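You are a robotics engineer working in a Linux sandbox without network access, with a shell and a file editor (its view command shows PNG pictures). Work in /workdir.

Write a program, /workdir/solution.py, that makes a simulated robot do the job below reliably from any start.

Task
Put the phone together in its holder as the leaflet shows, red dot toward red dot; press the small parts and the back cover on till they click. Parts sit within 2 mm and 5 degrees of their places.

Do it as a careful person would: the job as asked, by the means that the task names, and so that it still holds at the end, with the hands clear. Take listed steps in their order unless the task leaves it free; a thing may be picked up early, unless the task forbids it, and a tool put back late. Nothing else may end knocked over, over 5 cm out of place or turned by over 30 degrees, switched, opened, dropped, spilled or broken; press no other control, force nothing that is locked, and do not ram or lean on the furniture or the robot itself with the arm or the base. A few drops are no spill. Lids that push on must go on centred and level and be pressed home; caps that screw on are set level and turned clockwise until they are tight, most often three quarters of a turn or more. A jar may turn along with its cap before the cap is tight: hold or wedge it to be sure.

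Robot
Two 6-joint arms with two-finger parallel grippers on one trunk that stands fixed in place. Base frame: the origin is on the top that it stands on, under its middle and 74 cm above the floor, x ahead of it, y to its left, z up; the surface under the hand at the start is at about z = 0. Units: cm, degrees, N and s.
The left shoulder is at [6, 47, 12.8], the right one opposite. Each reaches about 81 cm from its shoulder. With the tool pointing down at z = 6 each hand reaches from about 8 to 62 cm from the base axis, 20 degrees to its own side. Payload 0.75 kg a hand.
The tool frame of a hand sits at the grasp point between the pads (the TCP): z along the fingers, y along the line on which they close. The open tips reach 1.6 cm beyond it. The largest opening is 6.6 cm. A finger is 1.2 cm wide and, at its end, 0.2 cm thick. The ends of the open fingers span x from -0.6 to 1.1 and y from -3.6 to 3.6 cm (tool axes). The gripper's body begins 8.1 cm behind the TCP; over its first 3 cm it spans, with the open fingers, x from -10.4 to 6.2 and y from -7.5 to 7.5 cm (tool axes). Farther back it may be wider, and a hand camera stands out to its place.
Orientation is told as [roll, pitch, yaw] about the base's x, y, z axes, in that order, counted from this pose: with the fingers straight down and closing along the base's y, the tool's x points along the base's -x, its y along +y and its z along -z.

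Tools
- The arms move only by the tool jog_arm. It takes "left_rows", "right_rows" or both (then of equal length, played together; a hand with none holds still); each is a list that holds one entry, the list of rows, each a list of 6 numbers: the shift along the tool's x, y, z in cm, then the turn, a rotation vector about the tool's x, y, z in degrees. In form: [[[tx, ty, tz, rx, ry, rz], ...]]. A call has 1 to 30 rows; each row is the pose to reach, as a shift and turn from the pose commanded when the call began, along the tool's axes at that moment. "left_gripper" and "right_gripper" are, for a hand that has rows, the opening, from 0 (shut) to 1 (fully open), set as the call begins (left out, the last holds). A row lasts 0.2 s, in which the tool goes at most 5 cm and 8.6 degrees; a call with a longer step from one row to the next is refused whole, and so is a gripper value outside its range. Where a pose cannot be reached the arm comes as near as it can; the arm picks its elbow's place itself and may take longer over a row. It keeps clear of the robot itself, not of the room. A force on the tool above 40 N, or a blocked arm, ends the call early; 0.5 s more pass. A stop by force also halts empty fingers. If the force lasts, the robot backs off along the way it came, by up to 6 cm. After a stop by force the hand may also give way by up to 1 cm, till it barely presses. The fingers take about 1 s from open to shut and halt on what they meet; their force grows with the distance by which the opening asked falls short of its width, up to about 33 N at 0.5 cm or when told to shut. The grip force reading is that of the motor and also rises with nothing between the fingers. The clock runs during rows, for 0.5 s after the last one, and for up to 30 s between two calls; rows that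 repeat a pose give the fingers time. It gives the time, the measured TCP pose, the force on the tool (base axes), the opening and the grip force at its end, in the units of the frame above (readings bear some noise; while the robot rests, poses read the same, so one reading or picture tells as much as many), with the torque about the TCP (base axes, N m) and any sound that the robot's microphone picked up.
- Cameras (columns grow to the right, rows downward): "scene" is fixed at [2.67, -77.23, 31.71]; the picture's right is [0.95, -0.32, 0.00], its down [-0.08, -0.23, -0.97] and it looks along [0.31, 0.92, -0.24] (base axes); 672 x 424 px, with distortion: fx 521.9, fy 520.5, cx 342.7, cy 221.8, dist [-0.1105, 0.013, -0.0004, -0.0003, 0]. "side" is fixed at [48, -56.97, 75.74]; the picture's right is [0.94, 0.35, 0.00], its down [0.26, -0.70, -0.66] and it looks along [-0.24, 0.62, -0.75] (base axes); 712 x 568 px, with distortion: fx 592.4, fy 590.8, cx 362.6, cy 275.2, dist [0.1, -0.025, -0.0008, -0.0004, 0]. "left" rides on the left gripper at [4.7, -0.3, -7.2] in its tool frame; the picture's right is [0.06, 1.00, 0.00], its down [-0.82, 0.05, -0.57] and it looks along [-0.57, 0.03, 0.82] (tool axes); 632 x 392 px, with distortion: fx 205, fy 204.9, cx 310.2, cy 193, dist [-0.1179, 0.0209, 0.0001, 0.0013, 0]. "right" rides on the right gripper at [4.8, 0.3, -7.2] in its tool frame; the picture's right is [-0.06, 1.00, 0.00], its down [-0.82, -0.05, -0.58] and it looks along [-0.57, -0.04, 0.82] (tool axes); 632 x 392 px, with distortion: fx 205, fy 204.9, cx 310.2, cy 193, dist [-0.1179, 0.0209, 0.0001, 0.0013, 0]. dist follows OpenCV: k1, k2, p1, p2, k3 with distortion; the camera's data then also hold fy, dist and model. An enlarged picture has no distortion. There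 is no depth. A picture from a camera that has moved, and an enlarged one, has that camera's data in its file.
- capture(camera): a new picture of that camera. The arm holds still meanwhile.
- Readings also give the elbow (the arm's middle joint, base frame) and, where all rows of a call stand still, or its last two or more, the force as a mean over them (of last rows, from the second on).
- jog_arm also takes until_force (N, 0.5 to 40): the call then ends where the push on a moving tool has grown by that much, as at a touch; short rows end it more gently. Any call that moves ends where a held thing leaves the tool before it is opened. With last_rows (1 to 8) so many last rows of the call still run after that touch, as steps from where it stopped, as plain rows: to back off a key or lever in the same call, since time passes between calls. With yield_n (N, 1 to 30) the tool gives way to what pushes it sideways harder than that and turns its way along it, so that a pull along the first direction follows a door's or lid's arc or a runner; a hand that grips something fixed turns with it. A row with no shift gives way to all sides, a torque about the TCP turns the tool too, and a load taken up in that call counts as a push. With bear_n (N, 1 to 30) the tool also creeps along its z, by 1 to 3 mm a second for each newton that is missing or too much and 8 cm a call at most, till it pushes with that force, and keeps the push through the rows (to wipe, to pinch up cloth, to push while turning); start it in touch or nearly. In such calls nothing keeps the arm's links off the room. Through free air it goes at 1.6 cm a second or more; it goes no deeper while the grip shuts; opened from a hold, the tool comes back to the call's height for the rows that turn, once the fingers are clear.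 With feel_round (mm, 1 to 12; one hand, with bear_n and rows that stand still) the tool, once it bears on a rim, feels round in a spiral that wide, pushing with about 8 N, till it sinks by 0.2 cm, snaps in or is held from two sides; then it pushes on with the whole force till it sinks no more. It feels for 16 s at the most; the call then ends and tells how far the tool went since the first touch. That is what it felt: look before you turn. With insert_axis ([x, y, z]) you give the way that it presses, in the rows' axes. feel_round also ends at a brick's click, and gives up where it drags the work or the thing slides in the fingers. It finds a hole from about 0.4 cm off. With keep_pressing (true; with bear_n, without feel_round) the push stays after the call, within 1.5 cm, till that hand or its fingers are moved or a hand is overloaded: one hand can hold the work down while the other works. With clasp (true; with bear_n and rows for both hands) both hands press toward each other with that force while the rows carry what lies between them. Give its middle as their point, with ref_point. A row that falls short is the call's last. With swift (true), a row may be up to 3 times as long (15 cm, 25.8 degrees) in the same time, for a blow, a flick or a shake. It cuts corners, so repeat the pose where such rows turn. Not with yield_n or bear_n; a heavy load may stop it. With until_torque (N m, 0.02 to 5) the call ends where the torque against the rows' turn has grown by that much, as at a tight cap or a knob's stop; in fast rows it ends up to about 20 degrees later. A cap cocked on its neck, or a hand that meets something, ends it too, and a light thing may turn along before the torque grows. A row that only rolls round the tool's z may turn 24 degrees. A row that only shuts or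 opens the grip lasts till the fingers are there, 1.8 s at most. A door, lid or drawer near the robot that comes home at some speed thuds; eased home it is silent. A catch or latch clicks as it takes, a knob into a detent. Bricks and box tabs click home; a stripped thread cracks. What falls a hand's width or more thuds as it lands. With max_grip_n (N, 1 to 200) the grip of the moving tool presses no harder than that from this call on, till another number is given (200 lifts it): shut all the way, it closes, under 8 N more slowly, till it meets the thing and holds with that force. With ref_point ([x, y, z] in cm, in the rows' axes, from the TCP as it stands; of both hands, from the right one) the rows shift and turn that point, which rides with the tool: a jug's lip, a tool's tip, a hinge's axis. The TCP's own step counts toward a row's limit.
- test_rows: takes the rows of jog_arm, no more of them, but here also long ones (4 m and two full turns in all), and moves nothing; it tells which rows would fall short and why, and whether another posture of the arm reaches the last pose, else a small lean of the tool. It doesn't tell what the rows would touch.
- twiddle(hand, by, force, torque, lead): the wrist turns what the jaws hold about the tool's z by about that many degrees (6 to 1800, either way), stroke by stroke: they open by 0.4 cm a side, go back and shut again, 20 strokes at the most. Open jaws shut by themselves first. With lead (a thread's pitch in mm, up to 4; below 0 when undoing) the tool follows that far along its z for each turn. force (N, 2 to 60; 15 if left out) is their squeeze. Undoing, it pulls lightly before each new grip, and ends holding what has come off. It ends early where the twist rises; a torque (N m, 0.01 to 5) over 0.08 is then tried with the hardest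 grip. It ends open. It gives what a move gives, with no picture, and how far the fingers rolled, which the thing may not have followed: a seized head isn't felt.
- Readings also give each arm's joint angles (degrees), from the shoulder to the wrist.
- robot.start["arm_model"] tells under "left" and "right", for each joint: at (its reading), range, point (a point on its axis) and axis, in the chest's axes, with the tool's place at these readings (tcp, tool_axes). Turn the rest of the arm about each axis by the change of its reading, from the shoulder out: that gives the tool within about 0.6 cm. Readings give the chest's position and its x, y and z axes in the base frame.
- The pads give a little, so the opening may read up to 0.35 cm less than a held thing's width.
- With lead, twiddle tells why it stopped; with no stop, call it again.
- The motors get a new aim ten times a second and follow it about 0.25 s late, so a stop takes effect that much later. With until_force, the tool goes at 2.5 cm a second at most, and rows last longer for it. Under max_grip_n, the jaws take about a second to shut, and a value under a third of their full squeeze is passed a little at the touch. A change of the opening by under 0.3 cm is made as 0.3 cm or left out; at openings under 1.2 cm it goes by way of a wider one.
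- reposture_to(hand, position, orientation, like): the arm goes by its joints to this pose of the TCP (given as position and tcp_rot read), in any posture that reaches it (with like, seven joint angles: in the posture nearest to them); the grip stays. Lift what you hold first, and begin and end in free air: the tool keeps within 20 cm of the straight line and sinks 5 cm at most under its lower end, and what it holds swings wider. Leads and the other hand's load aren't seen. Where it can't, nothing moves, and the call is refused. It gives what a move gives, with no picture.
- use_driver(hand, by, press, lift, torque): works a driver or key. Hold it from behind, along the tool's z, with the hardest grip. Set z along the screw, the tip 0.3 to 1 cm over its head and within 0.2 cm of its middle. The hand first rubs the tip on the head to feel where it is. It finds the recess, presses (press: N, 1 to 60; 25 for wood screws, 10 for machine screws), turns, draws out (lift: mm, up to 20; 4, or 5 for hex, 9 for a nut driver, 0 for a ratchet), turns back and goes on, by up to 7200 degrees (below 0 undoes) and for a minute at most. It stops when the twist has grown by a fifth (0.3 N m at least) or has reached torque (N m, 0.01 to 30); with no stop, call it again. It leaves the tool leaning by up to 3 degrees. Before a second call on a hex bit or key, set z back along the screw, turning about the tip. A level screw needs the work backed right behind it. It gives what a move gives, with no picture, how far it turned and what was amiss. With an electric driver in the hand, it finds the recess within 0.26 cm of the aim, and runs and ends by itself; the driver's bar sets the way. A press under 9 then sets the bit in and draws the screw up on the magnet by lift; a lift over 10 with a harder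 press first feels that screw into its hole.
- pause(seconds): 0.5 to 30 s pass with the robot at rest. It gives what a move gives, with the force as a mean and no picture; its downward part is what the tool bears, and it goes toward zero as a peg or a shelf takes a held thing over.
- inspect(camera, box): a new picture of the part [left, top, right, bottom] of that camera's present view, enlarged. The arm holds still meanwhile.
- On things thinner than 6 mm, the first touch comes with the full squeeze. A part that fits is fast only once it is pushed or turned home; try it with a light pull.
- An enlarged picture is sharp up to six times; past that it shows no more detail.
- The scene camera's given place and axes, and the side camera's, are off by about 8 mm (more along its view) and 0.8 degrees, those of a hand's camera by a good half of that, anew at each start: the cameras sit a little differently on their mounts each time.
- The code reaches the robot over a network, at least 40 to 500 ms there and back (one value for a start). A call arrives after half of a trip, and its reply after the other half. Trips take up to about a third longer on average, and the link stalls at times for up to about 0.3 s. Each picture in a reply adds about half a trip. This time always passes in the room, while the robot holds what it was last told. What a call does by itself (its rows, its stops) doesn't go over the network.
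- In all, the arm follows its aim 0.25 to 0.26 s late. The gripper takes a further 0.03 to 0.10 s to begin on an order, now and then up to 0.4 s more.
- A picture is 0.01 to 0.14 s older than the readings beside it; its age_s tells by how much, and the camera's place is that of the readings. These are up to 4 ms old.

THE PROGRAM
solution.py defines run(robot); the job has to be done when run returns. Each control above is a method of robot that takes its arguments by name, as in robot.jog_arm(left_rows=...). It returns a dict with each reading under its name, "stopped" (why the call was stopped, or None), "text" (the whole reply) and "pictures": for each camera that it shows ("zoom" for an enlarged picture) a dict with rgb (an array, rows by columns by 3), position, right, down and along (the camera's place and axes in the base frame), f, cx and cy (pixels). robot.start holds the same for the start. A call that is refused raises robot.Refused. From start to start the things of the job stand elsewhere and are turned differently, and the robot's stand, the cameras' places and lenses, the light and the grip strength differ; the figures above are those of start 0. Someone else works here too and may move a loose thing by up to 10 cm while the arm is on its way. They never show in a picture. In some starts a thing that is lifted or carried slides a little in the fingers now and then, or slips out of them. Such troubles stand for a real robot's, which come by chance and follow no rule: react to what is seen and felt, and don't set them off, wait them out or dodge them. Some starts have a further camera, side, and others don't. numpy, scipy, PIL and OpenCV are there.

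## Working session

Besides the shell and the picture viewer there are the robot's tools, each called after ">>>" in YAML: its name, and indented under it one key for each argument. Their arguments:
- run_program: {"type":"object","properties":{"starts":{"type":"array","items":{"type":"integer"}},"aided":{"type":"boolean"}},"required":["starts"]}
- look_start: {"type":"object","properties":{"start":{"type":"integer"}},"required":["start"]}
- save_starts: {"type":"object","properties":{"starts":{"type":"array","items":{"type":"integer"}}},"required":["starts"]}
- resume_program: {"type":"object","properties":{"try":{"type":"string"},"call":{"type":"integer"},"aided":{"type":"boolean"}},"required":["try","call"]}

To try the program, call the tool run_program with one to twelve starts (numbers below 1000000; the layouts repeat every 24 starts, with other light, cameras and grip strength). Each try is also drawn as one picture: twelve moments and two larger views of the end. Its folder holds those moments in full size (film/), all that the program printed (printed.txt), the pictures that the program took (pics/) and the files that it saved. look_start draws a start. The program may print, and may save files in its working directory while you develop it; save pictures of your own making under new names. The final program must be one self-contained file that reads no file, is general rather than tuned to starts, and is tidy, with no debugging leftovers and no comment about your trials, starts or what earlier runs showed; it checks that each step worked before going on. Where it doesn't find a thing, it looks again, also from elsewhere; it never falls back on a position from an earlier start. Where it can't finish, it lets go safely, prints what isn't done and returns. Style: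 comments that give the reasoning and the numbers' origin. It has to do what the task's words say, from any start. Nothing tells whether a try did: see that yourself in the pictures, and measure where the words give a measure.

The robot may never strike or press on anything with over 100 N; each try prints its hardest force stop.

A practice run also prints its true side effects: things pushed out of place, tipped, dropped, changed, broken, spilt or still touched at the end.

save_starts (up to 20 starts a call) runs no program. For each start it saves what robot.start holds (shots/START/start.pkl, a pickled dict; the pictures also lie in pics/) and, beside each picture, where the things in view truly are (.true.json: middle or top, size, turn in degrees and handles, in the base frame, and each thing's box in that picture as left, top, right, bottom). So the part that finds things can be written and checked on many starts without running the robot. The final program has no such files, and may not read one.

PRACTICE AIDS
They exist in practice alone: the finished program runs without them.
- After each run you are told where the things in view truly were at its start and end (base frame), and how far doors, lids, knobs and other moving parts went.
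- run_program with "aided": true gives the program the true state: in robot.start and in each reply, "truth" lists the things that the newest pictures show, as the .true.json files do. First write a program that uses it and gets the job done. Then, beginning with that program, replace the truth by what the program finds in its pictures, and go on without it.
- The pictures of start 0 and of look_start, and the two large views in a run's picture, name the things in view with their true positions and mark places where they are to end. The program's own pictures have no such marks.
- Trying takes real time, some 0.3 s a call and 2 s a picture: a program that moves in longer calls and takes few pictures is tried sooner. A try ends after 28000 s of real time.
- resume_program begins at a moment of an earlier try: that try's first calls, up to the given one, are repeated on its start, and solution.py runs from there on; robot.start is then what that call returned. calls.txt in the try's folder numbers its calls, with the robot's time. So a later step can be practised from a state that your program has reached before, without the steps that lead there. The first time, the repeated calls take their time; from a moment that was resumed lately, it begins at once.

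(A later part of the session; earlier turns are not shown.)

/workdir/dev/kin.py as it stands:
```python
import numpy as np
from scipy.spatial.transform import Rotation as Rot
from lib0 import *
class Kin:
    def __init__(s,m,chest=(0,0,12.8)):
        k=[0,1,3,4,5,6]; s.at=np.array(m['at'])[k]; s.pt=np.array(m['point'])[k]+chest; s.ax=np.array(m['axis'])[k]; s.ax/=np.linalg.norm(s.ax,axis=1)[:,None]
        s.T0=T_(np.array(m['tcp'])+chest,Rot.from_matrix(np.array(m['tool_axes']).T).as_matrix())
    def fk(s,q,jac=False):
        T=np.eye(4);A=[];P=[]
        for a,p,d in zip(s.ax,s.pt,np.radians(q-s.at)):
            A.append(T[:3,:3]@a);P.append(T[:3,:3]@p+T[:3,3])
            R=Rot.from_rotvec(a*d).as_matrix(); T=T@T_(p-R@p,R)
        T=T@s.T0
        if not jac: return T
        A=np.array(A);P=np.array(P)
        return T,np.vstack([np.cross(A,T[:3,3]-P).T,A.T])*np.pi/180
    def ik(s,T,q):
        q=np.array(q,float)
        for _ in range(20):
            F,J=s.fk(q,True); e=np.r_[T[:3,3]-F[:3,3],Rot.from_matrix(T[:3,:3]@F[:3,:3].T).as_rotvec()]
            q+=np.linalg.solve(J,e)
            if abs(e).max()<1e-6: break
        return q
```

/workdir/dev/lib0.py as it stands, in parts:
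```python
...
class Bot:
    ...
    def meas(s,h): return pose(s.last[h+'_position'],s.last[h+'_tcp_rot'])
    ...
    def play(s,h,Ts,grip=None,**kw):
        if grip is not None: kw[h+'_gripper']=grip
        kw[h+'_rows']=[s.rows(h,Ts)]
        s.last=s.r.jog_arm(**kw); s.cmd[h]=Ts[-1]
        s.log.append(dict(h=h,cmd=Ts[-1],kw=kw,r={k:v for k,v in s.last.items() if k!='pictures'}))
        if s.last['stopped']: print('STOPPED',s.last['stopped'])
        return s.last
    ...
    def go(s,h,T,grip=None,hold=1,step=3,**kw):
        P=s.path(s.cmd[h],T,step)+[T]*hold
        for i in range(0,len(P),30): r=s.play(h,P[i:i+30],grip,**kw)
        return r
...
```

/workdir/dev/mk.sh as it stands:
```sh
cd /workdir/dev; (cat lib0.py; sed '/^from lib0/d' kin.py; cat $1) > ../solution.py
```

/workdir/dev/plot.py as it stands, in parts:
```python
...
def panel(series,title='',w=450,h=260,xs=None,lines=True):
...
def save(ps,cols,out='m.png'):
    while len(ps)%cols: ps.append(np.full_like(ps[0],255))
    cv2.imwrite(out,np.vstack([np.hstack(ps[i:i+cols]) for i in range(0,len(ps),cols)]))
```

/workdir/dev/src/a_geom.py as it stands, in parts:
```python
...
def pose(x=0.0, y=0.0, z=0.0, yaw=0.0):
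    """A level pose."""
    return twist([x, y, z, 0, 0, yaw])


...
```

View /workdir/dev/m.png

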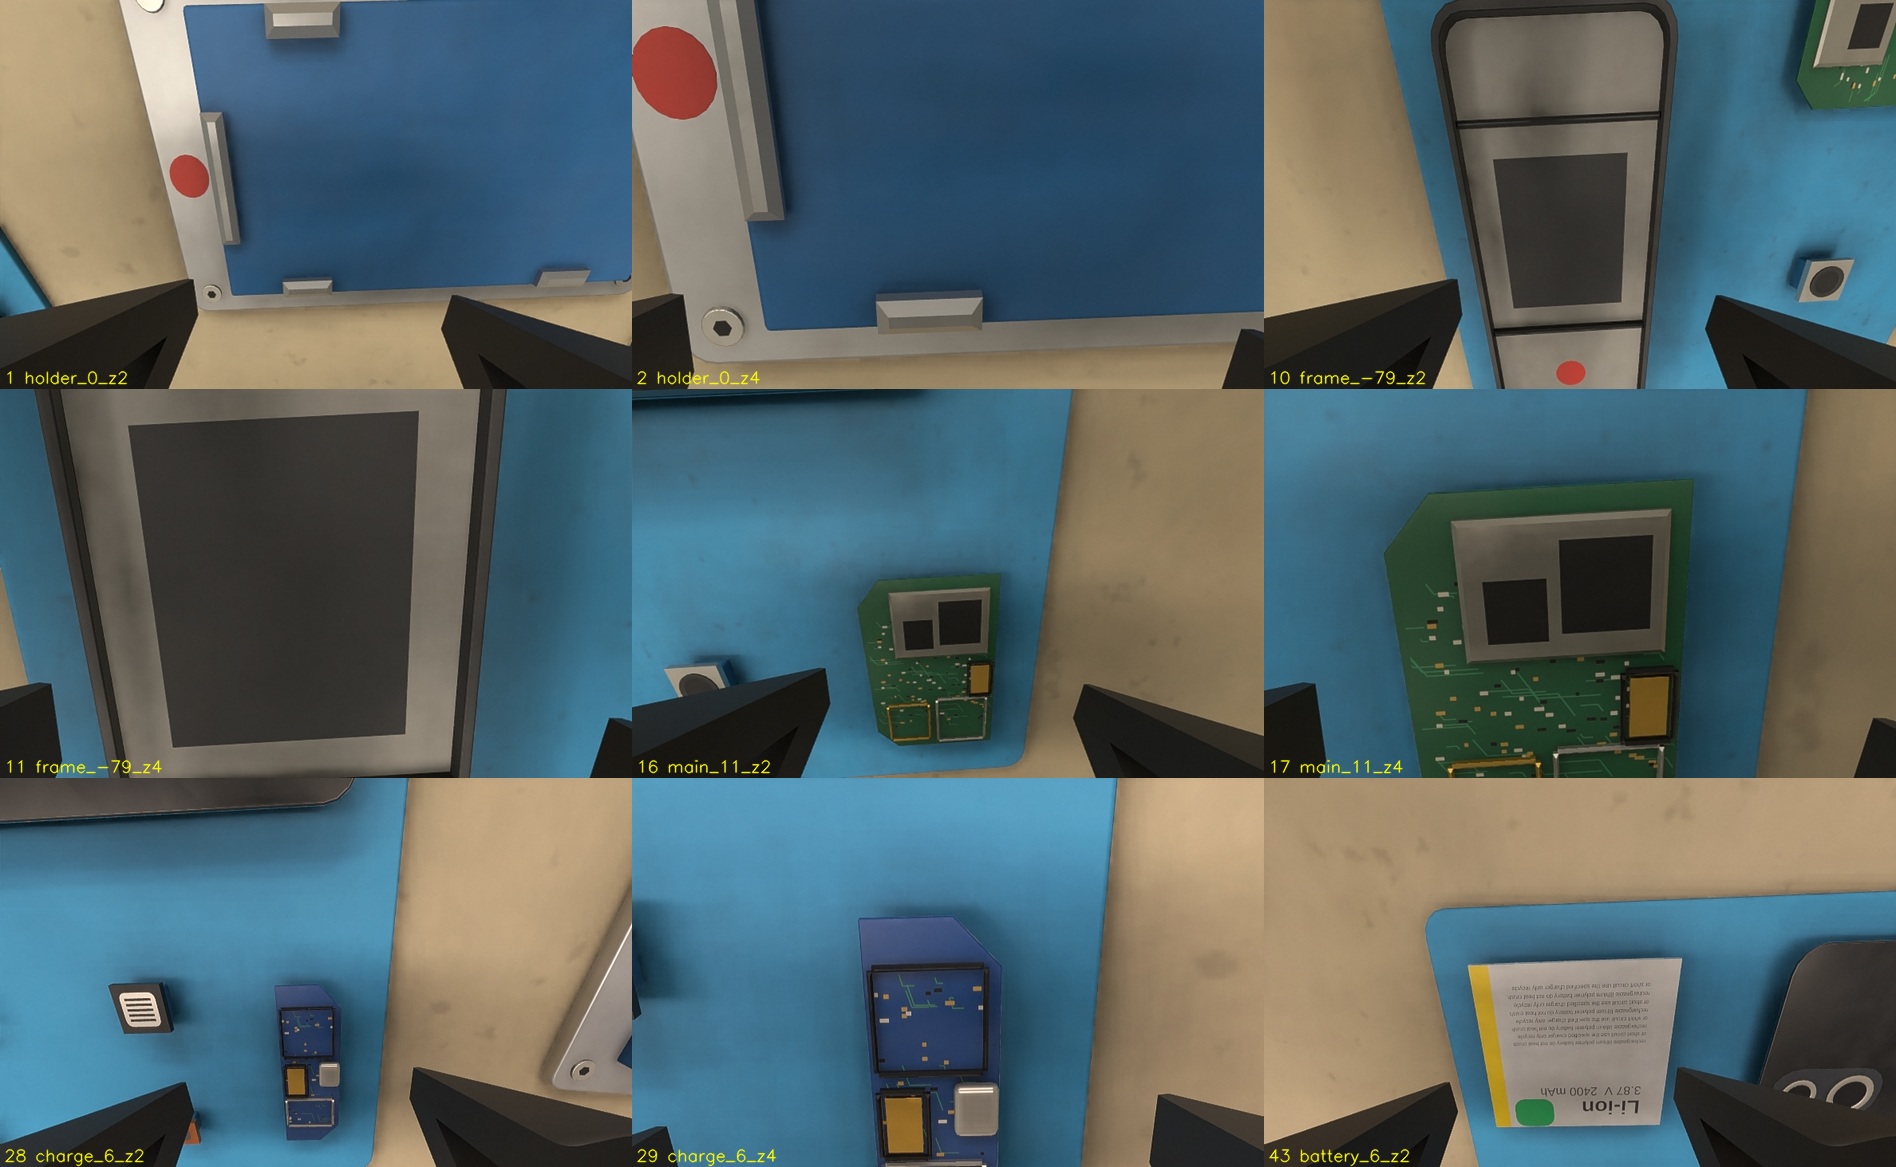

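```bash
cd /workdir/dev; cat > a8.py <<'E'
import pickle,numpy as np,glob
from kin import *
np.set_printoptions(precision=3,suppress=True,linewidth=200)
for run,st in(('../runs/012_start0',0),('../runs/012_start5',5)):
  R=pickle.load(open(run+'/rec.pkl','rb')); S=pickle.load(open(f'../shots/{st}/start.pkl','rb'))
  for h in('left','right'):
    K=Kin(S['arm_model'][h]); A=[r for r in R if r[0]==h]
    X=np.array([r[2]-r[3] for r in A]); Y=np.array([r[4]-r[3] for r in A]); T,J=K.fk(A[0][3],True)
    print(run,h,'q',A[0][3]); print(J[:3]*10)
    D=Y@J[:3].T*10
    X0=X-X.mean(0); b=np.array([.33,.9,.6,.2,.3,.3]); m=(abs(X0[:,:3])<.6*b[:3]).all(1)
    Z=np.c_[X0,np.ones(len(X))]; c=np.linalg.lstsq(Z[m],D[m],rcond=None)[0]; r=D[m]-Z[m]@c
    print(m.sum(),'raw',D[m].std(0),'res',r.std(0),'median abs',np.median(abs(r),0))
    c=np.linalg.lstsq(Z[m],Y[m],rcond=None)[0]; r=Y[m]-Z[m]@c; print('slopes',np.diag(c[:6]),'res',r.std(0)); 
    if st==0: print(np.corrcoef(r.T))
    # autocorrelation
    ra=Y-Z@c; print('ac',[round(np.corrcoef(ra[1:,i],ra[:-1,i])[0,1],2) for i in range(6)])
E
python3 a8.py; cat e5.py | head -40; python3 - <<'E'
import pickle
d=pickle.load(open('/workdir/runs/007_start0/data.pkl','rb'))
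for i,p in enumerate(d['pics']): print(i,p['cam'],p['tag'],p['box'],round(p['f']),p['read'].get(p['cam']+'_position'),p['read'].get(p['cam']+'_opening'))
print(d['log'][-1]['r']['text'])
E
```

```text
../runs/012_start0 left q [56.95  30.134 68.197  0.08  83.276 56.585]
[[-7.22  -0.129 -2.314 -2.901 -1.9    0.001]
 [-4.693  0.197  3.556 -1.888  2.919  0.001]
 [-0.    -8.612 -5.084  0.003  0.097  0.   ]]
58 raw [0.452 0.74  0.699] res [0.375 0.555 0.601] median abs [0.33  0.377 0.26 ]
slopes [0.028 0.081 0.215 0.498 0.739 0.355] res [0.021 0.05  0.113 0.064 0.209 0.065]
[[ 1.    -0.02  -0.333 -0.311  0.275  0.221]
 [-0.02   1.    -0.324  0.305  0.29   0.009]
 [-0.333 -0.324  1.    -0.061 -0.532  0.063]
 [-0.311  0.305 -0.061  1.    -0.12  -0.197]
 [ 0.275  0.29  -0.532 -0.12   1.     0.017]
 [ 0.221  0.009  0.063 -0.197  0.017  1.   ]]
ac [np.float64(-0.01), np.float64(0.28), np.float64(0.34), np.float64(-0.01), np.float64(0.08), np.float64(0.19)]
../runs/012_start0 right q [ 48.81   -8.495 121.233   0.108  68.426  48.514]
[[-3.777 -0.116 -3.628 -2.437 -2.297  0.001]
 [ 3.297 -0.133 -4.145  2.137 -2.621 -0.   ]
 [ 0.    -5.013 -4.759  0.006  0.069 -0.   ]]
61 raw [0.569 0.624 0.374] res [0.45  0.389 0.253] median abs [0.292 0.254 0.176]
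slopes [0.059 0.135 0.104 0.576 0.816 0.38 ] res [0.04  0.06  0.043 0.074 0.15  0.124]
[[ 1.    -0.162 -0.143 -0.212  0.248  0.514]
 [-0.162  1.    -0.569  0.    -0.039 -0.041]
 [-0.143 -0.569  1.     0.101 -0.199 -0.099]
 [-0.212  0.     0.101  1.     0.113 -0.291]
 [ 0.248 -0.039 -0.199  0.113  1.     0.007]
 [ 0.514 -0.041 -0.099 -0.291  0.007  1.   ]]
ac [np.float64(0.28), np.float64(0.52), np.float64(0.2), np.float64(-0.03), np.float64(0.22), np.float64(0.06)]
../runs/012_start5 left q [56.953 29.973 67.219  0.095 83.107 56.5  ]
[[-7.29  -0.068 -2.258 -2.9   -1.902 -0.   ]
 [-4.737  0.104  3.471 -1.888  2.922  0.001]
 [-0.    -8.694 -5.178  0.004  0.017  0.   ]]
56 raw [0.471 0.687 0.486] res [0.377 0.545 0.433] median abs [0.242 0.383 0.211]
slopes [0.003 0.014 0.204 0.407 0.648 0.202] res [0.02  0.047 0.089 0.075 0.199 0.059]
ac [np.float64(0.21), np.float64(0.3), np.float64(0.05), np.float64(0.07), np.float64(-0.02), np.float64(0.14)]
../runs/012_start5 right q [ 48.84   -8.894 121.742   0.24   67.887  48.501]
[[-3.772 -0.121 -3.632 -2.428 -2.298  0.   ]
 [ 3.281 -0.138 -4.154  2.129 -2.621 -0.003]
 [ 0.    -4.999 -4.783  0.01   0.043  0.   ]]
68 raw [0.422 0.485 0.313] res [0.315 0.368 0.269] median abs [0.179 0.227 0.147]
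slopes [-0.007  0.079  0.089  0.479  0.477  0.355] res [0.041 0.051 0.051 0.091 0.118 0.101]
ac [np.float64(0.23), np.float64(0.5), np.float64(0.28), np.float64(0.02), np.float64(0.13), np.float64(0.01)]
def run(robot):
    b=Bot(robot); K=Kin(robot.start['arm_model']['left'])
    b.go('right',pose([30,-40,20],[0,0,0]))
    b.go('left',pose([33,5,14],[0,0,0]),step=1)
    J=lambda:np.array(b.last['left_joint angles'])[[0,1,3,4,5,6]]
    qm=lambda:K.ik(b.meas('left'),J())
    rec=[]
    def cmd(qs,tag,**kw):
        b.play('left',[K.fk(q) for q in qs],**kw); rec.append((tag,b.last['time_s'],qs[-1],qm(),J(),b.last['left_position'],b.last['left_contact_force']))
    q0=K.ik(b.cmd['left'],J()); E=np.eye(6)
    for i in range(8): cmd([q0+.05*(k%2)*np.ones(6) for k in range(1,31)],'settle')
    for j in range(6):
        for a in(.01,.1):
            for i in range(14): cmd([q0+a*(i%2)*E[j]],f'j{j} {a}')
    for a in (.002,.01,.05,.2):
        for i in range(20): cmd([q0+a*(i%2)*np.ones(6)],f'all {a}')
    for a in (.05,):
        for i in range(20): cmd([q0+a*i*np.ones(6)*[1,-1,1,1,1,1]],f'ramp {a}')
    pickle.dump(rec,open('rec.pkl','wb'))
0 scene finger -36 0.3 [np.float64(449.0501665837045), np.float64(116.59383005547699), np.float64(569.0501665837045), np.float64(192.59383005547699)] 2795 None None
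1 scene finger 54 0.3 [np.float64(450.7841553362057), np.float64(117.13940663131518), np.float64(570.7841553362057), np.float64(193.13940663131518)] 2793 None None
2 scene finger 54 0.0 [np.float64(450.7739608622484), np.float64(116.92480348359692), np.float64(570.7739608622484), np.float64(192.92480348359692)] 2793 None None
3 scene finger 100 0.3 [np.float64(450.92608436249964), np.float64(116.61622481384126), np.float64(570.9260843624996), np.float64(192.61622481384126)] 2793 None None
4 left left open 1 [205, 100, 415, 230] 582 [28.02, 51.98, 9.99] 6.61
5 left left open 1 None 205 [28.02, 51.98, 9.99] 6.61
6 left left open 0.75 [205, 100, 415, 230] 582 [27.97, 51.99, 9.92] 5.02
7 left left open 0.5 [205, 100, 415, 230] 582 [27.9, 51.97, 9.93] 3.31
8 left left open 0.25 [205, 100, 415, 230] 582 [27.9, 51.96, 9.93] 1.6
9 left left open 0.25 None 205 [27.9, 51.96, 9.93] 1.6
10 left left open 0.0 [205, 100, 415, 230] 582 [27.9, 51.96, 9.92] 0.0
11 right right open 1 [205, 100, 415, 230] 582 [29.84, -47.93, 10.1] 6.61
12 right right open 1 None 205 [29.84, -47.93, 10.1] 6.61
13 right right open 0.75 [205, 100, 415, 230] 582 [29.83, -47.95, 10.06] 5.02
14 right right open 0.5 [205, 100, 415, 230] 582 [29.94, -47.9, 10.03] 3.31
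15 right right open 0.25 [205, 100, 415, 230] 582 [29.9, -47.93, 10.02] 1.71
16 right right open 0.25 None 205 [29.9, -47.93, 10.02] 1.71
17 right right open 0.0 [205, 100, 415, 230] 582 [29.81, -47.94, 10.03] 0.0
18 left step0 [135, 0, 485, 217] 310 [33.24, 5.1, 5.91] 6.61
19 left step 0 2 [135, 0, 485, 217] 310 [33.3, 5.26, 5.66] 6.61
20 left step 0 5 [135, 0, 485, 217] 310 [33.52, 5.38, 5.56] 6.61
21 left step 0 8 [135, 0, 485, 217] 310 [33.75, 5.21, 5.41] 6.61
22 left step 0 11 [135, 0, 485, 217] 310 [34.02, 5.25, 5.46] 6.61
23 left step 0 14 [135, 0, 485, 217] 310 [34.07, 5.21, 5.46] 6.61
24 left step 0 17 [135, 0, 485, 217] 310 [34.05, 5.24, 5.34] 6.61
25 left step 0 20 [135, 0, 485, 217] 310 [33.83, 5.34, 5.07] 6.61
26 left step 0 23 [135, 0, 485, 217] 310 [33.55, 5.31, 4.93] 6.61
27 left step 0 26 [135, 0, 485, 217] 310 [33.25, 5.44, 4.58] 6.61
28 left step 0 29 [135, 0, 485, 217] 310 [32.97, 5.38, 4.7] 6.61
29 left step 0 32 [135, 0, 485, 217] 310 [32.59, 5.5, 4.63] 6.61
30 left step 0 35 [135, 0, 485, 217] 310 [32.3, 5.51, 4.64] 6.61
31 left step 0 38 [135, 0, 485, 217] 310 [32.27, 5.53, 4.68] 6.61
32 left step 0 41 [135, 0, 485, 217] 310 [32.33, 5.43, 4.91] 6.61
33 left step 0 44 [135, 0, 485, 217] 310 [32.6, 5.32, 5.17] 6.61
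34 left step 0 47 [135, 0, 485, 217] 310 [33.02, 5.28, 5.57] 6.61
35 left step 1 2 [135, 0, 485, 217] 310 [33.18, 5.29, 5.46] 6.61
36 left step 1 5 [135, 0, 485, 217] 310 [33.13, 5.67, 5.02] 6.61
37 left step 1 8 [135, 0, 485, 217] 310 [33.02, 6.0, 4.61] 6.61
38 left step 1 11 [135, 0, 485, 217] 310 [33.14, 6.21, 4.54] 6.61
39 left step 1 14 [135, 0, 485, 217] 310 [33.12, 6.25, 4.62] 6.61
40 left step 1 17 [135, 0, 485, 217] 310 [33.2, 6.09, 4.93] 6.61
41 left step 1 20 [135, 0, 485, 217] 310 [33.35, 5.9, 5.36] 6.61
42 left step 1 23 [135, 0, 485, 217] 310 [33.45, 5.57, 5.51] 6.61
43 left step 1 26 [135, 0, 485, 217] 310 [33.31, 5.25, 5.47] 6.61
44 left step 1 29 [135, 0, 485, 217] 310 [33.29, 4.98, 5.51] 6.61
45 left step 1 32 [135, 0, 485, 217] 310 [33.36, 4.76, 5.47] 6.61
46 left step 1 35 [135, 0, 485, 217] 310 [33.39, 4.44, 5.49] 6.61
47 left step 1 38 [135, 0, 485, 217] 310 [33.43, 4.39, 5.48] 6.61
48 left step 1 41 [135, 0, 485, 217] 310 [33.33, 4.51, 5.21] 6.61
49 left step 1 44 [135, 0, 485, 217] 310 [33.16, 4.8, 4.67] 6.61
50 left step 1 47 [135, 0, 485, 217] 310 [33.08, 5.09, 4.52] 6.61
51 left step 2 2 [135, 0, 485, 217] 310 [33.11, 5.17, 4.75] 6.61
52 left step 2 5 [135, 0, 485, 217] 310 [33.04, 5.32, 4.98] 6.61
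53 left step 2 8 [135, 0, 485, 217] 310 [33.02, 5.4, 5.17] 6.61
54 left step 2 11 [135, 0, 485, 217] 310 [33.09, 5.36, 5.54] 6.61
55 left step 2 14 [135, 0, 485, 217] 310 [33.15, 5.28, 5.62] 6.61
56 left step 2 17 [135, 0, 485, 217] 310 [33.24, 5.12, 5.54] 6.61
57 left step 2 20 [135, 0, 485, 217] 310 [33.26, 5.13, 5.4] 6.61
58 left step 2 23 [135, 0, 485, 217] 310 [33.23, 5.18, 5.23] 6.61
59 left step 2 26 [135, 0, 485, 217] 310 [33.27, 5.17, 5.1] 6.61
60 left step 2 29 [135, 0, 485, 217] 310 [33.22, 5.22, 4.89] 6.61
61 left step 2 32 [135, 0, 485, 217] 310 [33.31, 5.1, 4.86] 6.61
62 left step 2 35 [135, 0, 485, 217] 310 [33.35, 5.09, 4.74] 6.61
63 left step 2 38 [135, 0, 485, 217] 310 [33.25, 5.22, 4.66] 6.61
64 left step 2 41 [135, 0, 485, 217] 310 [33.2, 5.32, 4.68] 6.61
65 left step 2 44 [135, 0, 485, 217] 310 [33.16, 5.39, 4.76] 6.61
66 left step 2 47 [135, 0, 485, 217] 310 [33.19, 5.41, 4.93] 6.61
time_s: 214.5
left_position: [33.19, 5.41, 4.93]
left_tcp_rot: [1.6, 0.9, -0.2]
left_contact_force: [-0.4, 1.0, -1.0]
left_torque: [-0.04, 0.01, 0.03]
left_opening: 6.61
left_gripper_force: 0.0
left_joint angles: [56.9, 34.3, 0.0, 73.9, -0.1, 73.7, 56.7]
left_elbow: [17.9, 28.71, 34.21]
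right_position: [30.02, -40.13, 19.89]
right_tcp_rot: [-0.2, 0.7, 0.2]
right_contact_force: [-0.4, -0.6, -0.7]
right_torque: [0.0, 0.01, -0.01]
right_opening: 6.54
right_gripper_force: 0.0
right_joint angles: [15.9, -19.9, 0.0, 115.9, 0.0, 84.7, 15.7]
right_elbow: [1.61, -48.3, 43.01]
left joints allow a turn about the tool's z of: [230.0, -110.0]
chest position: [0.03, -0.01, 12.79]
chest axes: [[1.0, 0.0, 0.0], [0.0, 1.0, 0.0], [0.0, 0.0, 1.0]]
```

```bash
cd /workdir/dev; cat > a9.py <<'E'
import pickle,numpy as np,glob
from kin import *
np.set_printoptions(precision=3,suppress=True,linewidth=200)
for run,st in(('../runs/012_start0',0),('../runs/012_start5',5)):
  R=pickle.load(open(run+'/rec.pkl','rb')); S=pickle.load(open(f'../shots/{st}/start.pkl','rb'))
  for h in('left','right'):
    K=Kin(S['arm_model'][h]); A=[r for r in R if r[0]==h]
    U=np.array([r[2] for r in A]); Q=np.array([r[3] for r in A]); Y=np.array([r[4]-r[3] for r in A]); T,J=K.fk(A[0][3],True)
    print(run,h)
    for j in range(6):
        x0=(U-Q)[2:,j]; x1=(U[1:-1]-Q[2:])[:,j]; x2=(U[:-2]-Q[2:])[:,j]; y=Y[2:,j]; yp=Y[1:-1,j]
        b=[.33,.9,.6,.3,.5,.4][j]; c0=np.median(x0); m=(abs(x0-c0)<.65*b)&(abs(x1-c0)<.65*b)
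        Z=np.c_[x0,x1,x2,yp,np.ones(len(y))]; c=np.linalg.lstsq(Z[m],y[m],rcond=None)[0]; r=y[m]-Z[m]@c
        du=np.linalg.norm(np.diff(U,axis=0),axis=1)[1:]
        print(j,m.sum(),c,'res %.3f'%r.std(),'mad %.3f'%(1.48*np.median(abs(r))),'corr |r|~|du| %.2f'%np.corrcoef(abs(r),du[m])[0,1])
E
python3 a9.py; ls ../runs; python3 - <<'E'
import pickle,numpy as np,glob
np.set_printoptions(precision=3,suppress=True,linewidth=200)
f=sorted(glob.glob('/workdir/runs/011*/rec.pkl')); print(f)
R=pickle.load(open(f[0],'rb'))
tags=[]
for r in R:
    if r[0] not in tags: tags.append(r[0])
for t in tags:
    A=[r for r in R if r[0]==t]; Q=np.array([r[3] for r in A]); P=np.array([r[5] for r in A]); U=np.array([r[2] for r in A])
    print(t,'dq',np.diff(Q,axis=0).std(0),'dp mm',np.diff(P,axis=0).std(0)*10,'u-q',(U-Q).mean(0))
E
```

```text
../runs/012_start0 left
0 127 [ 0.035  0.015  0.013 -0.264 -0.003] res 0.022 mad 0.020 corr |r|~|du| 0.20
1 130 [ 0.014  0.047 -0.016  0.023  0.036] res 0.046 mad 0.042 corr |r|~|du| -0.09
2 125 [ 0.277  0.014 -0.129  0.174  0.02 ] res 0.143 mad 0.114 corr |r|~|du| -0.02
3 178 [ 0.47  -0.02  -0.001 -0.071  0.006] res 0.074 mad 0.066 corr |r|~|du| 0.08
4 165 [ 0.465  0.293 -0.135  0.189  0.348] res 0.212 mad 0.202 corr |r|~|du| -0.02
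5 167 [ 0.162  0.169 -0.012 -0.065 -0.08 ] res 0.062 mad 0.059 corr |r|~|du| 0.02
../runs/012_start0 right
0 128 [ 0.008  0.089  0.012 -0.066 -0.025] res 0.037 mad 0.035 corr |r|~|du| -0.02
1 151 [ 0.14   0.041 -0.051  0.037  0.047] res 0.066 mad 0.059 corr |r|~|du| 0.15
2 117 [ 0.103 -0.007 -0.004 -0.041  0.006] res 0.055 mad 0.051 corr |r|~|du| 0.11
3 182 [0.431 0.097 0.044 0.059 0.015] res 0.086 mad 0.083 corr |r|~|du| 0.20
4 194 [ 0.854 -0.114 -0.158 -0.142  0.308] res 0.141 mad 0.139 corr |r|~|du| 0.08
5 147 [ 0.328 -0.002 -0.021  0.017 -0.161] res 0.101 mad 0.079 corr |r|~|du| 0.17
../runs/012_start5 left
0 121 [-0.007  0.054 -0.02  -0.171 -0.001] res 0.021 mad 0.020 corr |r|~|du| 0.13
1 133 [ 0.015  0.04   0.001 -0.144  0.05 ] res 0.043 mad 0.039 corr |r|~|du| 0.09
2 131 [ 0.155  0.119 -0.036 -0.036  0.008] res 0.083 mad 0.076 corr |r|~|du| 0.07
3 182 [ 0.269  0.102 -0.027 -0.041  0.023] res 0.060 mad 0.059 corr |r|~|du| 0.10
4 169 [ 0.522 -0.064  0.049 -0.021  0.341] res 0.190 mad 0.192 corr |r|~|du| 0.14
5 171 [ 0.091  0.079 -0.012 -0.04  -0.077] res 0.048 mad 0.043 corr |r|~|du| 0.06
../runs/012_start5 right
0 131 [ 0.022  0.022 -0.004 -0.24  -0.   ] res 0.039 mad 0.035 corr |r|~|du| -0.01
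1 160 [ 0.089  0.047 -0.032  0.058  0.03 ] res 0.060 mad 0.052 corr |r|~|du| 0.09
2 143 [ 0.113  0.055 -0.01  -0.021  0.043] res 0.058 mad 0.048 corr |r|~|du| 0.10
3 178 [ 0.306  0.223 -0.022  0.02   0.013] res 0.085 mad 0.057 corr |r|~|du| -0.05
4 201 [ 0.572  0.032 -0.177 -0.182  0.166] res 0.119 mad 0.126 corr |r|~|du| 0.06
5 161 [ 0.177  0.153 -0.051 -0.02  -0.104] res 0.088 mad 0.074 corr |r|~|du| 0.00
003_start1
004_start2
005_start2
006_start0
007_start0
008_start0
009_start0
010_start0
011_start0
012_start0
012_start5
['/workdir/runs/011_start0/rec.pkl']
settle dq [0.029 0.025 0.105 0.044 0.115 0.049] dp mm [0.348 0.296 0.437] u-q [ 0.025 -0.662 -0.203  0.022 -0.522  0.255]
j0 0.01 dq [0.014 0.019 0.029 0.037 0.051 0.016] dp mm [0.073 0.107 0.058] u-q [-0.011 -0.765 -0.145  0.049 -0.515  0.288]
j0 0.1 dq [0.006 0.017 0.03  0.014 0.034 0.027] dp mm [0.036 0.046 0.053] u-q [ 0.031 -0.781 -0.049  0.006 -0.648  0.268]
j1 0.01 dq [0.018 0.024 0.041 0.038 0.104 0.02 ] dp mm [0.162 0.198 0.047] u-q [-0.048 -0.775 -0.043  0.022 -0.592  0.158]
j1 0.1 dq [0.01  0.026 0.051 0.023 0.084 0.011] dp mm [0.146 0.223 0.15 ] u-q [-0.017 -0.783 -0.019  0.007 -0.565  0.19 ]
j2 0.01 dq [0.027 0.034 0.065 0.041 0.117 0.028] dp mm [0.202 0.147 0.097] u-q [-0.032 -0.804 -0.032  0.059 -0.644  0.172]
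j2 0.1 dq [0.017 0.027 0.045 0.042 0.074 0.083] dp mm [0.097 0.242 0.099] u-q [-0.051 -0.873  0.127  0.042 -0.556  0.21 ]
j3 0.01 dq [0.014 0.043 0.082 0.029 0.071 0.016] dp mm [0.107 0.169 0.114] u-q [-0.065 -0.861 -0.045  0.05  -0.554  0.226]
j3 0.1 dq [0.01  0.022 0.04  0.027 0.041 0.012] dp mm [0.036 0.046 0.036] u-q [-0.062 -0.806 -0.108  0.098 -0.537  0.243]
j4 0.01 dq [0.01  0.036 0.055 0.024 0.089 0.037] dp mm [0.154 0.256 0.068] u-q [-0.047 -0.843 -0.031  0.05  -0.562  0.236]
j4 0.1 dq [0.008 0.03  0.048 0.018 0.075 0.009] dp mm [0.086 0.093 0.063] u-q [-0.048 -0.836 -0.111  0.045 -0.371  0.256]
j5 0.01 dq [0.013 0.036 0.064 0.023 0.079 0.043] dp mm [0.092 0.083 0.152] u-q [-0.037 -0.841 -0.075  0.045 -0.613  0.195]
j5 0.1 dq [0.009 0.023 0.048 0.018 0.08  0.057] dp mm [0.166 0.245 0.08 ] u-q [-0.018 -0.87   0.1    0.03  -0.641  0.258]
all 0.002 dq [0.01  0.02  0.036 0.023 0.036 0.012] dp mm [0.041 0.022 0.074] u-q [-0.001 -0.864  0.16   0.046 -0.742  0.204]
all 0.01 dq [0.013 0.03  0.05  0.03  0.059 0.015] dp mm [0.152 0.15  0.093] u-q [ 0.013 -0.882  0.107  0.055 -0.555  0.216]
all 0.05 dq [0.013 0.022 0.045 0.029 0.092 0.038] dp mm [0.177 0.251 0.169] u-q [ 0.026 -0.813 -0.112  0.079 -0.497  0.251]
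all 0.2 dq [0.025 0.035 0.085 0.128 0.17  0.036] dp mm [0.496 0.654 0.319] u-q [ 0.03  -0.751 -0.099 -0.105 -0.477  0.26 ]
ramp 0.05 dq [0.056 0.052 0.102 0.053 0.204 0.062] dp mm [0.535 0.641 0.359] u-q [ 0.223 -1.293  0.13   0.051 -0.466  0.418]
```

```bash
cd /workdir/dev; cat > e7.py <<'E'
def run(robot):
    np.set_printoptions(precision=2,suppress=True,linewidth=200)
    b=Bot(robot); rec=[]
    for h,sg in(('left',1),('right',-1)):
        K=Kin(robot.start['arm_model'][h])
        J=lambda:np.array(b.last[h+'_joint angles'])[[0,1,3,4,5,6]]
        qm=lambda:K.ik(b.meas(h),J())
        o='right' if h=='left' else 'left'
        b.go(o,pose([30,-40*sg,22],[0,0,0]))
        P=[30,20*sg,22]
        print(h,'start',robot.start[h+'_position'],robot.start[h+'_tcp_rot'])
        b.last=robot.reposture_to(hand=h,position=P,orientation=[0,0,0]); print(b.last['text'][:300] if h=='left' else '')
        b.cmd[h]=pose(P,[0,0,0])
        for P,yaw in(([30,20,22],0),([30,20,8],0),([30,20,8],-90),([20,35,8],-90),([38,30,8],0),([30,0,8],0),([30,0,8],-90),([20,-8,8],0)):
            b.go(h,pose([P[0],P[1]*sg,P[2]],[0,0,yaw*sg]),step=2)
            q0=K.ik(b.cmd[h],J()); first=q0-qm(); S=[]
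            for i in range(8):
                b.play(h,[K.fk(q0+.02*(k%2)*np.ones(6)) for k in range(1,21)]); S.append(q0-qm())
            print(h,P,yaw,'q',q0,'first',first,'s',np.mean(S[4:],0),'sd',np.std(S[4:],0),'Jz',K.fk(q0,True)[1][2]*10)
            rec.append((h,P,yaw,q0,S))
    pickle.dump(rec,open('rec.pkl','wb'))
E
sh mk.sh e7.py
```

```text
(no output)
```

>>> run_program:
  starts: [0,5]

```text
start 0: the program ran to its end; ended at 665 s after 148 calls; force stops 0; side effects: none; picture: runs/013_start0/film.png
truly, at the start (base frame, cm): phone frame middle [28.1, 29.3, 1.8], turned -79.0 degrees; main board middle [36.6, 37.7, 1.5], turned -79.0 degrees; charging board middle [33.8, -10.2, 1.6], turned -84.0 degrees; phone battery middle [25.6, -30.5, 1.6], turned -84.0 degrees; large camera middle [38.1, 30.3, 1.6], turned -79.0 degrees; small camera middle [39.1, 24.8, 1.6], turned -79.0 degrees; loudspeaker middle [32.0, -15.8, 1.6], turned -84.0 degrees; vibration motor middle [36.8, -15.3, 1.6], turned -84.0 degrees; board shield middle [37.8, -25.9, 1.4], turned -84.0 degrees; connector strip middle [33.0, -26.3, 1.3], turned -84.0 degrees; back cover middle [24.2, -16.8, 1.5], turned -84.0 degrees; blue parts board middle [30.3, -21.4, 0.7], turned -84.0 degrees; blue parts board middle [33.2, 30.4, 0.7], turned -79.0 degrees; leaflet middle [62.0, 4.0, 13.3], turned -87.0 degrees
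truly, at the end (base frame, cm): phone frame middle [28.1, 29.3, 1.8], turned -79.0 degrees; main board middle [36.6, 37.7, 1.5], turned -79.0 degrees; charging board middle [33.8, -10.2, 1.6], turned -84.0 degrees; phone battery middle [25.6, -30.5, 1.6], turned -84.0 degrees; large camera middle [38.1, 30.3, 1.6], turned -79.0 degrees; small camera middle [39.1, 24.8, 1.6], turned -79.0 degrees; loudspeaker middle [32.0, -15.8, 1.6], turned -84.0 degrees; vibration motor middle [36.8, -15.3, 1.6], turned -84.0 degrees; board shield middle [37.8, -25.9, 1.4], turned -84.0 degrees; connector strip middle [33.0, -26.3, 1.3], turned -84.0 degrees; back cover middle [24.2, -16.8, 1.5], turned -84.0 degrees; blue parts board middle [33.2, 30.4, 0.7], turned -79.0 degrees; blue parts board middle [30.3, -21.4, 0.7], turned -84.0 degrees; leaflet middle [62.0, 4.0, 13.3], turned -87.0 degrees
, 8] 0 q [62.94 38.   61.22  0.05 80.8  62.89] first [-0.03 -0.19 -1.27 -0.03 -0.02 -0.02] s [-0.02 -0.94 -0.49 -0.06 -0.06 -0.05] sd [0.02 0.05 0.05 0.02 0.07 0.06] Jz [-0.   -9.21 -5.17  0.    0.   -0.  ]
left [30, 0, 8] -90 q [ 62.95  38.02  61.18  -0.02  80.84 -27.09] first [ 0.01 -0.97 -0.21 -0.13 -0.34 -0.28] s [-0.02 -1.18 -0.21 -0.02 -0.3  -0.23] sd [0.01 0.03 0.04 0.02 0.02 0.01] Jz [-0.   -9.21 -5.17 -0.    0.   -0.  ]
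left [20, -8, 8] 0 q [75.71 49.79 39.55  0.05 90.67 75.66] first [ 0.13 -0.68 -1.02 -0.2   0.09  0.54] s [ 0.04 -1.15 -0.8  -0.08  0.13  0.05] sd [0.01 0.05 0.37 0.04 0.22 0.01] Jz [-0.   -9.91 -5.24  0.    0.   -0.  ]
right start [32.23, -14.21, 21.51] [-0.9, 0.8, 0.3]

right [30, 20, 22] 0 q [48.35  0.36 91.15  0.03 88.52 48.3 ] first [ 0.33 -0.31 -0.97 -0.14 -0.05  0.34] s [ 0.12 -0.54 -0.54 -0.14 -0.12  0.15] sd [0.01 0.02 0.02 0.   0.01 0.04] Jz [ 0.   -6.3  -5.23  0.    0.   -0.  ]
right [30, 20, 8] 0 q [ 48.35   6.95 110.63   0.03  62.45  48.28] first [ 0.09 -0.25 -0.03 -0.11 -0.21  0.14] s [ 0.08 -0.54 -0.47 -0.13 -0.03  0.17] sd [0.02 0.03 0.01 0.04 0.03 0.06] Jz [ 0.   -6.3  -4.64  0.    0.   -0.  ]
right [30, 20, 8] -90 q [ 48.38   6.96 110.61  -0.04  62.46 -41.65] first [ 0.06 -0.6  -0.47  0.23 -0.08 -0.66] s [-0.08 -0.65 -0.44  0.28 -0.06 -0.32] sd [0.02 0.01 0.03 0.04 0.13 0.04] Jz [ 0.   -6.3  -4.64 -0.    0.   -0.  ]
right [20, 35, 8] -90 q [ 40.63 -26.14 144.8   -0.05  61.38 -49.4 ] first [-0.56 -0.45 -0.3   0.21  0.19 -0.36] s [-0.15 -0.34 -0.43  0.07 -0.04  0.04] sd [0.01 0.01 0.03 0.01 0.14 0.04] Jz [ 0.   -3.22 -4.59 -0.    0.   -0.  ]
right [38, 30, 8] 0 q [ 27.97   7.14 110.37   0.02  62.53  27.91] first [-0.23 -0.63 -0.67 -0.13  0.    0.43] s [ 0.03 -0.69 -0.43 -0.23 -0.12  0.32] sd [0.01 0.01 0.01 0.   0.02 0.03] Jz [ 0.   -6.32 -4.64  0.    0.   -0.  ]
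right [30, 0, 8] 0 q [62.94 38.   61.21  0.04 80.81 62.88] first [ 0.36  0.11 -1.68 -0.16  0.14  0.49] s [ 0.17 -0.83 -0.6  -0.23  0.13  0.27] sd [0.02 0.02 0.05 0.04 0.1  0.04] Jz [ 0.   -9.21 -5.17  0.   -0.   -0.  ]
right [30, 0, 8] -90 q [ 62.96  38.03  61.16  -0.03  80.85 -27.09] first [ 0.17 -0.91 -0.54  0.14 -0.16 -0.26] s [ 0.05 -1.07 -0.28  0.04 -0.26  0.01] sd [0.02 0.03 0.03 0.02 0.05 0.02] Jz [ 0.   -9.21 -5.17 -0.    0.   -0.  ]
right [20, -8, 8] 0 q [75.71 49.79 39.54  0.04 90.69 75.66] first [ 0.26 -0.49 -1.3   0.09  0.26  0.37] s [ 0.07 -1.01 -0.71  0.08  0.12  0.17] sd [0.03 0.1  0.25 0.03 0.22 0.03] Jz [ 0.   -9.91 -5.24  0.   -0.   -0.  ]

start 5: the program ran to its end; ended at 682 s after 148 calls; force stops 0; side effects: none; picture: runs/013_start5/film.png
truly, at the start (base frame, cm): phone frame middle [22.7, 25.7, 1.8], turned -90.0 degrees; main board middle [32.6, 32.3, 1.5], turned -90.0 degrees; charging board middle [24.7, -13.7, 1.6], turned -108.0 degrees; phone battery middle [8.9, -28.9, 1.6], turned -108.0 degrees; large camera middle [32.7, 24.7, 1.6], turned -90.0 degrees; small camera middle [32.7, 19.1, 1.6], turned -90.0 degrees; loudspeaker middle [20.7, -18.0, 1.6], turned -108.0 degrees; vibration motor middle [25.3, -19.5, 1.6], turned -108.0 degrees; board shield middle [22.0, -29.6, 1.4], turned -108.0 degrees; connector strip middle [17.4, -28.1, 1.3], turned -108.0 degrees; back cover middle [13.3, -15.8, 1.5], turned -108.0 degrees; blue parts board middle [27.9, 25.7, 0.7], turned -90.0 degrees; leaflet middle [52.9, -9.7, 13.3], turned -83.0 degrees; blue parts board middle [16.9, -22.5, 0.7], turned -108.0 degrees
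truly, at the end (base frame, cm): phone frame middle [22.7, 25.7, 1.8], turned -90.0 degrees; main board middle [32.6, 32.3, 1.5], turned -90.0 degrees; charging board middle [24.7, -13.7, 1.6], turned -108.0 degrees; phone battery middle [8.9, -28.9, 1.6], turned -108.0 degrees; large camera middle [32.7, 24.7, 1.6], turned -90.0 degrees; small camera middle [32.7, 19.1, 1.6], turned -90.0 degrees; loudspeaker middle [20.7, -18.0, 1.6], turned -108.0 degrees; vibration motor middle [25.3, -19.5, 1.6], turned -108.0 degrees; board shield middle [22.0, -29.6, 1.4], turned -108.0 degrees; connector strip middle [17.4, -28.1, 1.3], turned -108.0 degrees; back cover middle [13.3, -15.8, 1.5], turned -108.0 degrees; blue parts board middle [27.9, 25.7, 0.7], turned -90.0 degrees; blue parts board middle [16.9, -22.5, 0.7], turned -108.0 degrees; leaflet middle [52.9, -9.7, 13.3], turned -83.0 degrees
, 8] 0 q [62.94 38.   61.23  0.04 80.79 62.89] first [ 0.15 -0.65 -0.83  0.29 -0.17  0.21] s [-0.01 -0.92 -0.41  0.26 -0.11  0.05] sd [0.01 0.02 0.02 0.04 0.03 0.01] Jz [-0.   -9.21 -5.17  0.   -0.    0.  ]
left [30, 0, 8] -90 q [ 62.95  38.    61.21  -0.02  80.82 -27.08] first [ 0.01 -0.93 -0.5   0.   -0.13 -0.4 ] s [-0.02 -1.06 -0.48  0.   -0.03 -0.33] sd [0.   0.01 0.03 0.   0.02 0.  ] Jz [-0.   -9.21 -5.17 -0.    0.    0.  ]
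left [20, -8, 8] 0 q [75.71 49.79 39.54  0.04 90.67 75.67] first [ 0.27 -0.42 -1.34 -0.06  0.4   0.48] s [ 0.07 -0.77 -0.95  0.04  0.37  0.28] sd [0.02 0.04 0.1  0.01 0.07 0.02] Jz [-0.   -9.91 -5.24  0.   -0.    0.  ]
right start [30.73, -17.26, 24.38] [-0.8, 0.7, 0.3]

right [30, 20, 22] 0 q [48.36  0.36 91.17  0.04 88.51 48.31] first [ 0.24 -0.43 -0.65 -0.14 -0.25  0.35] s [ 0.11 -0.62 -0.35 -0.14 -0.23  0.22] sd [0.02 0.02 0.03 0.   0.01 0.02] Jz [ 0.   -6.3  -5.23 -0.    0.   -0.  ]
right [30, 20, 8] 0 q [ 48.36   6.95 110.65   0.04  62.44  48.3 ] first [ 0.05 -0.34  0.05 -0.13 -0.48  0.21] s [ 0.03 -0.69 -0.28 -0.16 -0.23  0.2 ] sd [0.01 0.01 0.05 0.   0.05 0.01] Jz [ 0.   -6.3  -4.64 -0.    0.   -0.  ]
right [30, 20, 8] -90 q [ 48.36   6.95 110.64  -0.03  62.45 -41.67] first [ 0.04 -0.66 -0.46  0.    0.07 -0.27] s [-0.08 -0.73 -0.45  0.22  0.02 -0.32] sd [0.02 0.01 0.02 0.04 0.02 0.06] Jz [ 0.   -6.3  -4.64 -0.    0.   -0.  ]
right [20, 35, 8] -90 q [ 40.6  -26.15 144.81  -0.04  61.38 -49.43] first [-0.23 -0.66 -0.02  0.13  0.05 -0.19] s [-0.15 -0.41 -0.37  0.12  0.03 -0.21] sd [0.03 0.04 0.03 0.04 0.03 0.05] Jz [ 0.   -3.22 -4.59 -0.    0.   -0.  ]
right [38, 30, 8] 0 q [ 27.97   7.14 110.39   0.03  62.52  27.92] first [-0.18 -0.15 -1.03 -0.12  0.34  0.48] s [-0.08 -0.39 -0.65 -0.11  0.22  0.2 ] sd [0.02 0.04 0.04 0.02 0.04 0.05] Jz [ 0.   -6.32 -4.64 -0.    0.   -0.  ]
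right [30, 0, 8] 0 q [62.94 38.   61.23  0.04 80.8  62.89] first [ 0.22 -0.17 -1.68 -0.08  0.69  0.24] s [ 0.08 -0.74 -0.67 -0.15  0.15  0.11] sd [0.02 0.07 0.07 0.02 0.05 0.02] Jz [ 0.   -9.21 -5.17 -0.    0.   -0.  ]
right [30, 0, 8] -90 q [ 62.95  38.01  61.22  -0.02  80.82 -27.1 ] first [ 0.1  -0.85 -0.55 -0.17  0.19  0.02] s [ 0.02 -0.91 -0.65  0.07  0.11 -0.  ] sd [0.01 0.02 0.04 0.02 0.06 0.02] Jz [ 0.   -9.21 -5.17 -0.    0.   -0.  ]
right [20, -8, 8] 0 q [75.71 49.79 39.56  0.05 90.67 75.67] first [ 0.22 -0.71 -0.58 -0.11 -0.29  0.22] s [ 0.1  -1.1  -0.25 -0.08 -0.24  0.21] sd [0.03 0.06 0.13 0.04 0.11 0.04] Jz [ 0.   -9.91 -5.24 -0.    0.   -0.  ]
```

```bash
cd /workdir/dev; cat > e8.py <<'E'
def run(robot):
    np.set_printoptions(precision=2,suppress=True,linewidth=200)
    b=Bot(robot); rec=[]; rng=np.random.default_rng(1)
    B=np.array([.33,.85,.55,.22,.3,.3])
    CFG={'ind':dict(rho=.7,c=.1,g=.3,task=0),'ind_lo':dict(rho=.5,c=.1,g=.15,task=0),'ind_hi':dict(rho=.9,c=.08,g=.3,task=0),
         'task':dict(rho=.7,c=.1,g=.3,task=1),'task_lo':dict(rho=.5,c=.12,g=.15,task=1),'big':dict(rho=.7,c=.08,g=.3,task=2)}
    for h,sg in(('left',1),('right',-1)):
        K=Kin(robot.start['arm_model'][h])
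        J=lambda:np.array(b.last[h+'_joint angles'])[[0,1,3,4,5,6]]
        qm=lambda:K.ik(b.meas(h),J())
        o='right' if h=='left' else 'left'
        b.go(o,pose([30,-40*sg,22],[0,0,0]))
        P=[28,3*sg,14]
        b.last=robot.reposture_to(hand=h,position=P,orientation=[0,0,0]); b.cmd[h]=pose(P,[0,0,0])
        for rep in range(3):
          for name,c in CFG.items():
            G=pose(np.array([28,3*sg,11])+rng.normal(size=3)*1.,[0,0,0]); qg=K.ik(G,J()); Jg=K.fk(qg,True)[1]
            s=np.array([0,1.1*Jg[2,1],-.47,0,-.05,0])
            b.go(h,K.fk(qg+s),step=.5,hold=0); E=[]; want=None
            for i in range(32):
                if i>=20: G=G.copy(); G[2,3]-=.03
                q=qm(); T,Jq=K.fk(q,True); e=np.r_[G[:3,3]-T[:3,3],Rot.from_matrix(G[:3,:3]@T[:3,:3].T).as_rotvec()]
                E.append(np.r_[e[:3]*10,np.degrees(e[3:])])
                if want is not None: s=s+c['g']*np.clip(want-q,-.15,.15)
                if c['task']:
                    small=e[:3]*min(1,.07/np.linalg.norm(e[:3])); r=e[3:]-np.clip(e[3:],-.006,.006)*[1,1,.3]
                    M=np.diag(np.array([.03,.06,.08,.08,.1,.1] if c['task']==1 else [.1,.1,.1,.02,.02,.1])**2); Jp=Jq[:3]
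                    d=np.linalg.solve(Jq,np.r_[e[:3]-small,r])+M@Jp.T@np.linalg.solve(Jp@M@Jp.T,small)
                else: d=np.linalg.solve(Jq,e)
                want=q+d
                b.play(h,[K.fk(q+s+d+B*c['rho']*np.tanh(d/c['c']))])
            rec.append((h,name,np.array(E)))
    pickle.dump(rec,open('rec.pkl','wb'))
E
sh mk.sh e8.py; cat > a10.py <<'E'
import pickle,numpy as np,glob,sys,plot
np.set_printoptions(precision=2,suppress=True,linewidth=200)
R=sum([pickle.load(open(f,'rb')) for f in glob.glob(f'../runs/{sys.argv[1]}*/rec.pkl')],[])
names=list(dict.fromkeys(r[1] for r in R)); ps=[]
for n in names:
    E=np.array([r[2] for r in R if r[1]==n]); lat=np.linalg.norm(E[:,:,:2],axis=2)
    print(n,'lat median by call',np.median(lat,0)[[0,1,2,3,4,6,8,12,16]],'hold rms',np.sqrt((E[:,10:20]**2).mean((0,1))),'P(lat<.25)',(lat[:,10:20]<.25).mean().round(2),'descent rms',np.sqrt((E[:,22:]**2).mean((0,1)))[:3])
    ps+=[plot.panel(list(np.clip(E[k,:,:3],-2,2).T),n,w=330,h=180) for k in(0,1,3,4)]
plot.save(ps,4)
E
```

```text
(no output)
```

>>> run_program:
  starts: [0]

```text
start 0: the program ran to its end; ended at 1136 s after 1192 calls; force stops 0; side effects: none; picture: runs/014_start0/film.png
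truly, at the start (base frame, cm): phone frame middle [28.1, 29.3, 1.8], turned -79.0 degrees; main board middle [36.6, 37.7, 1.5], turned -79.0 degrees; charging board middle [33.8, -10.2, 1.6], turned -84.0 degrees; phone battery middle [25.6, -30.5, 1.6], turned -84.0 degrees; large camera middle [38.1, 30.3, 1.6], turned -79.0 degrees; small camera middle [39.1, 24.8, 1.6], turned -79.0 degrees; loudspeaker middle [32.0, -15.8, 1.6], turned -84.0 degrees; vibration motor middle [36.8, -15.3, 1.6], turned -84.0 degrees; board shield middle [37.8, -25.9, 1.4], turned -84.0 degrees; connector strip middle [33.0, -26.3, 1.3], turned -84.0 degrees; back cover middle [24.2, -16.8, 1.5], turned -84.0 degrees; blue parts board middle [30.3, -21.4, 0.7], turned -84.0 degrees; blue parts board middle [33.2, 30.4, 0.7], turned -79.0 degrees; leaflet middle [62.0, 4.0, 13.3], turned -87.0 degrees
truly, at the end (base frame, cm): phone frame middle [28.1, 29.3, 1.8], turned -79.0 degrees; main board middle [36.6, 37.7, 1.5], turned -79.0 degrees; charging board middle [33.8, -10.2, 1.6], turned -84.0 degrees; phone battery middle [25.6, -30.5, 1.6], turned -84.0 degrees; large camera middle [38.1, 30.3, 1.6], turned -79.0 degrees; small camera middle [39.1, 24.8, 1.6], turned -79.0 degrees; loudspeaker middle [32.0, -15.8, 1.6], turned -84.0 degrees; vibration motor middle [36.8, -15.3, 1.6], turned -84.0 degrees; board shield middle [37.8, -25.9, 1.4], turned -84.0 degrees; connector strip middle [33.0, -26.3, 1.3], turned -84.0 degrees; back cover middle [24.2, -16.8, 1.5], turned -84.0 degrees; blue parts board middle [30.3, -21.4, 0.7], turned -84.0 degrees; blue parts board middle [33.2, 30.4, 0.7], turned -79.0 degrees; leaflet middle [62.0, 4.0, 13.3], turned -87.0 degrees
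```

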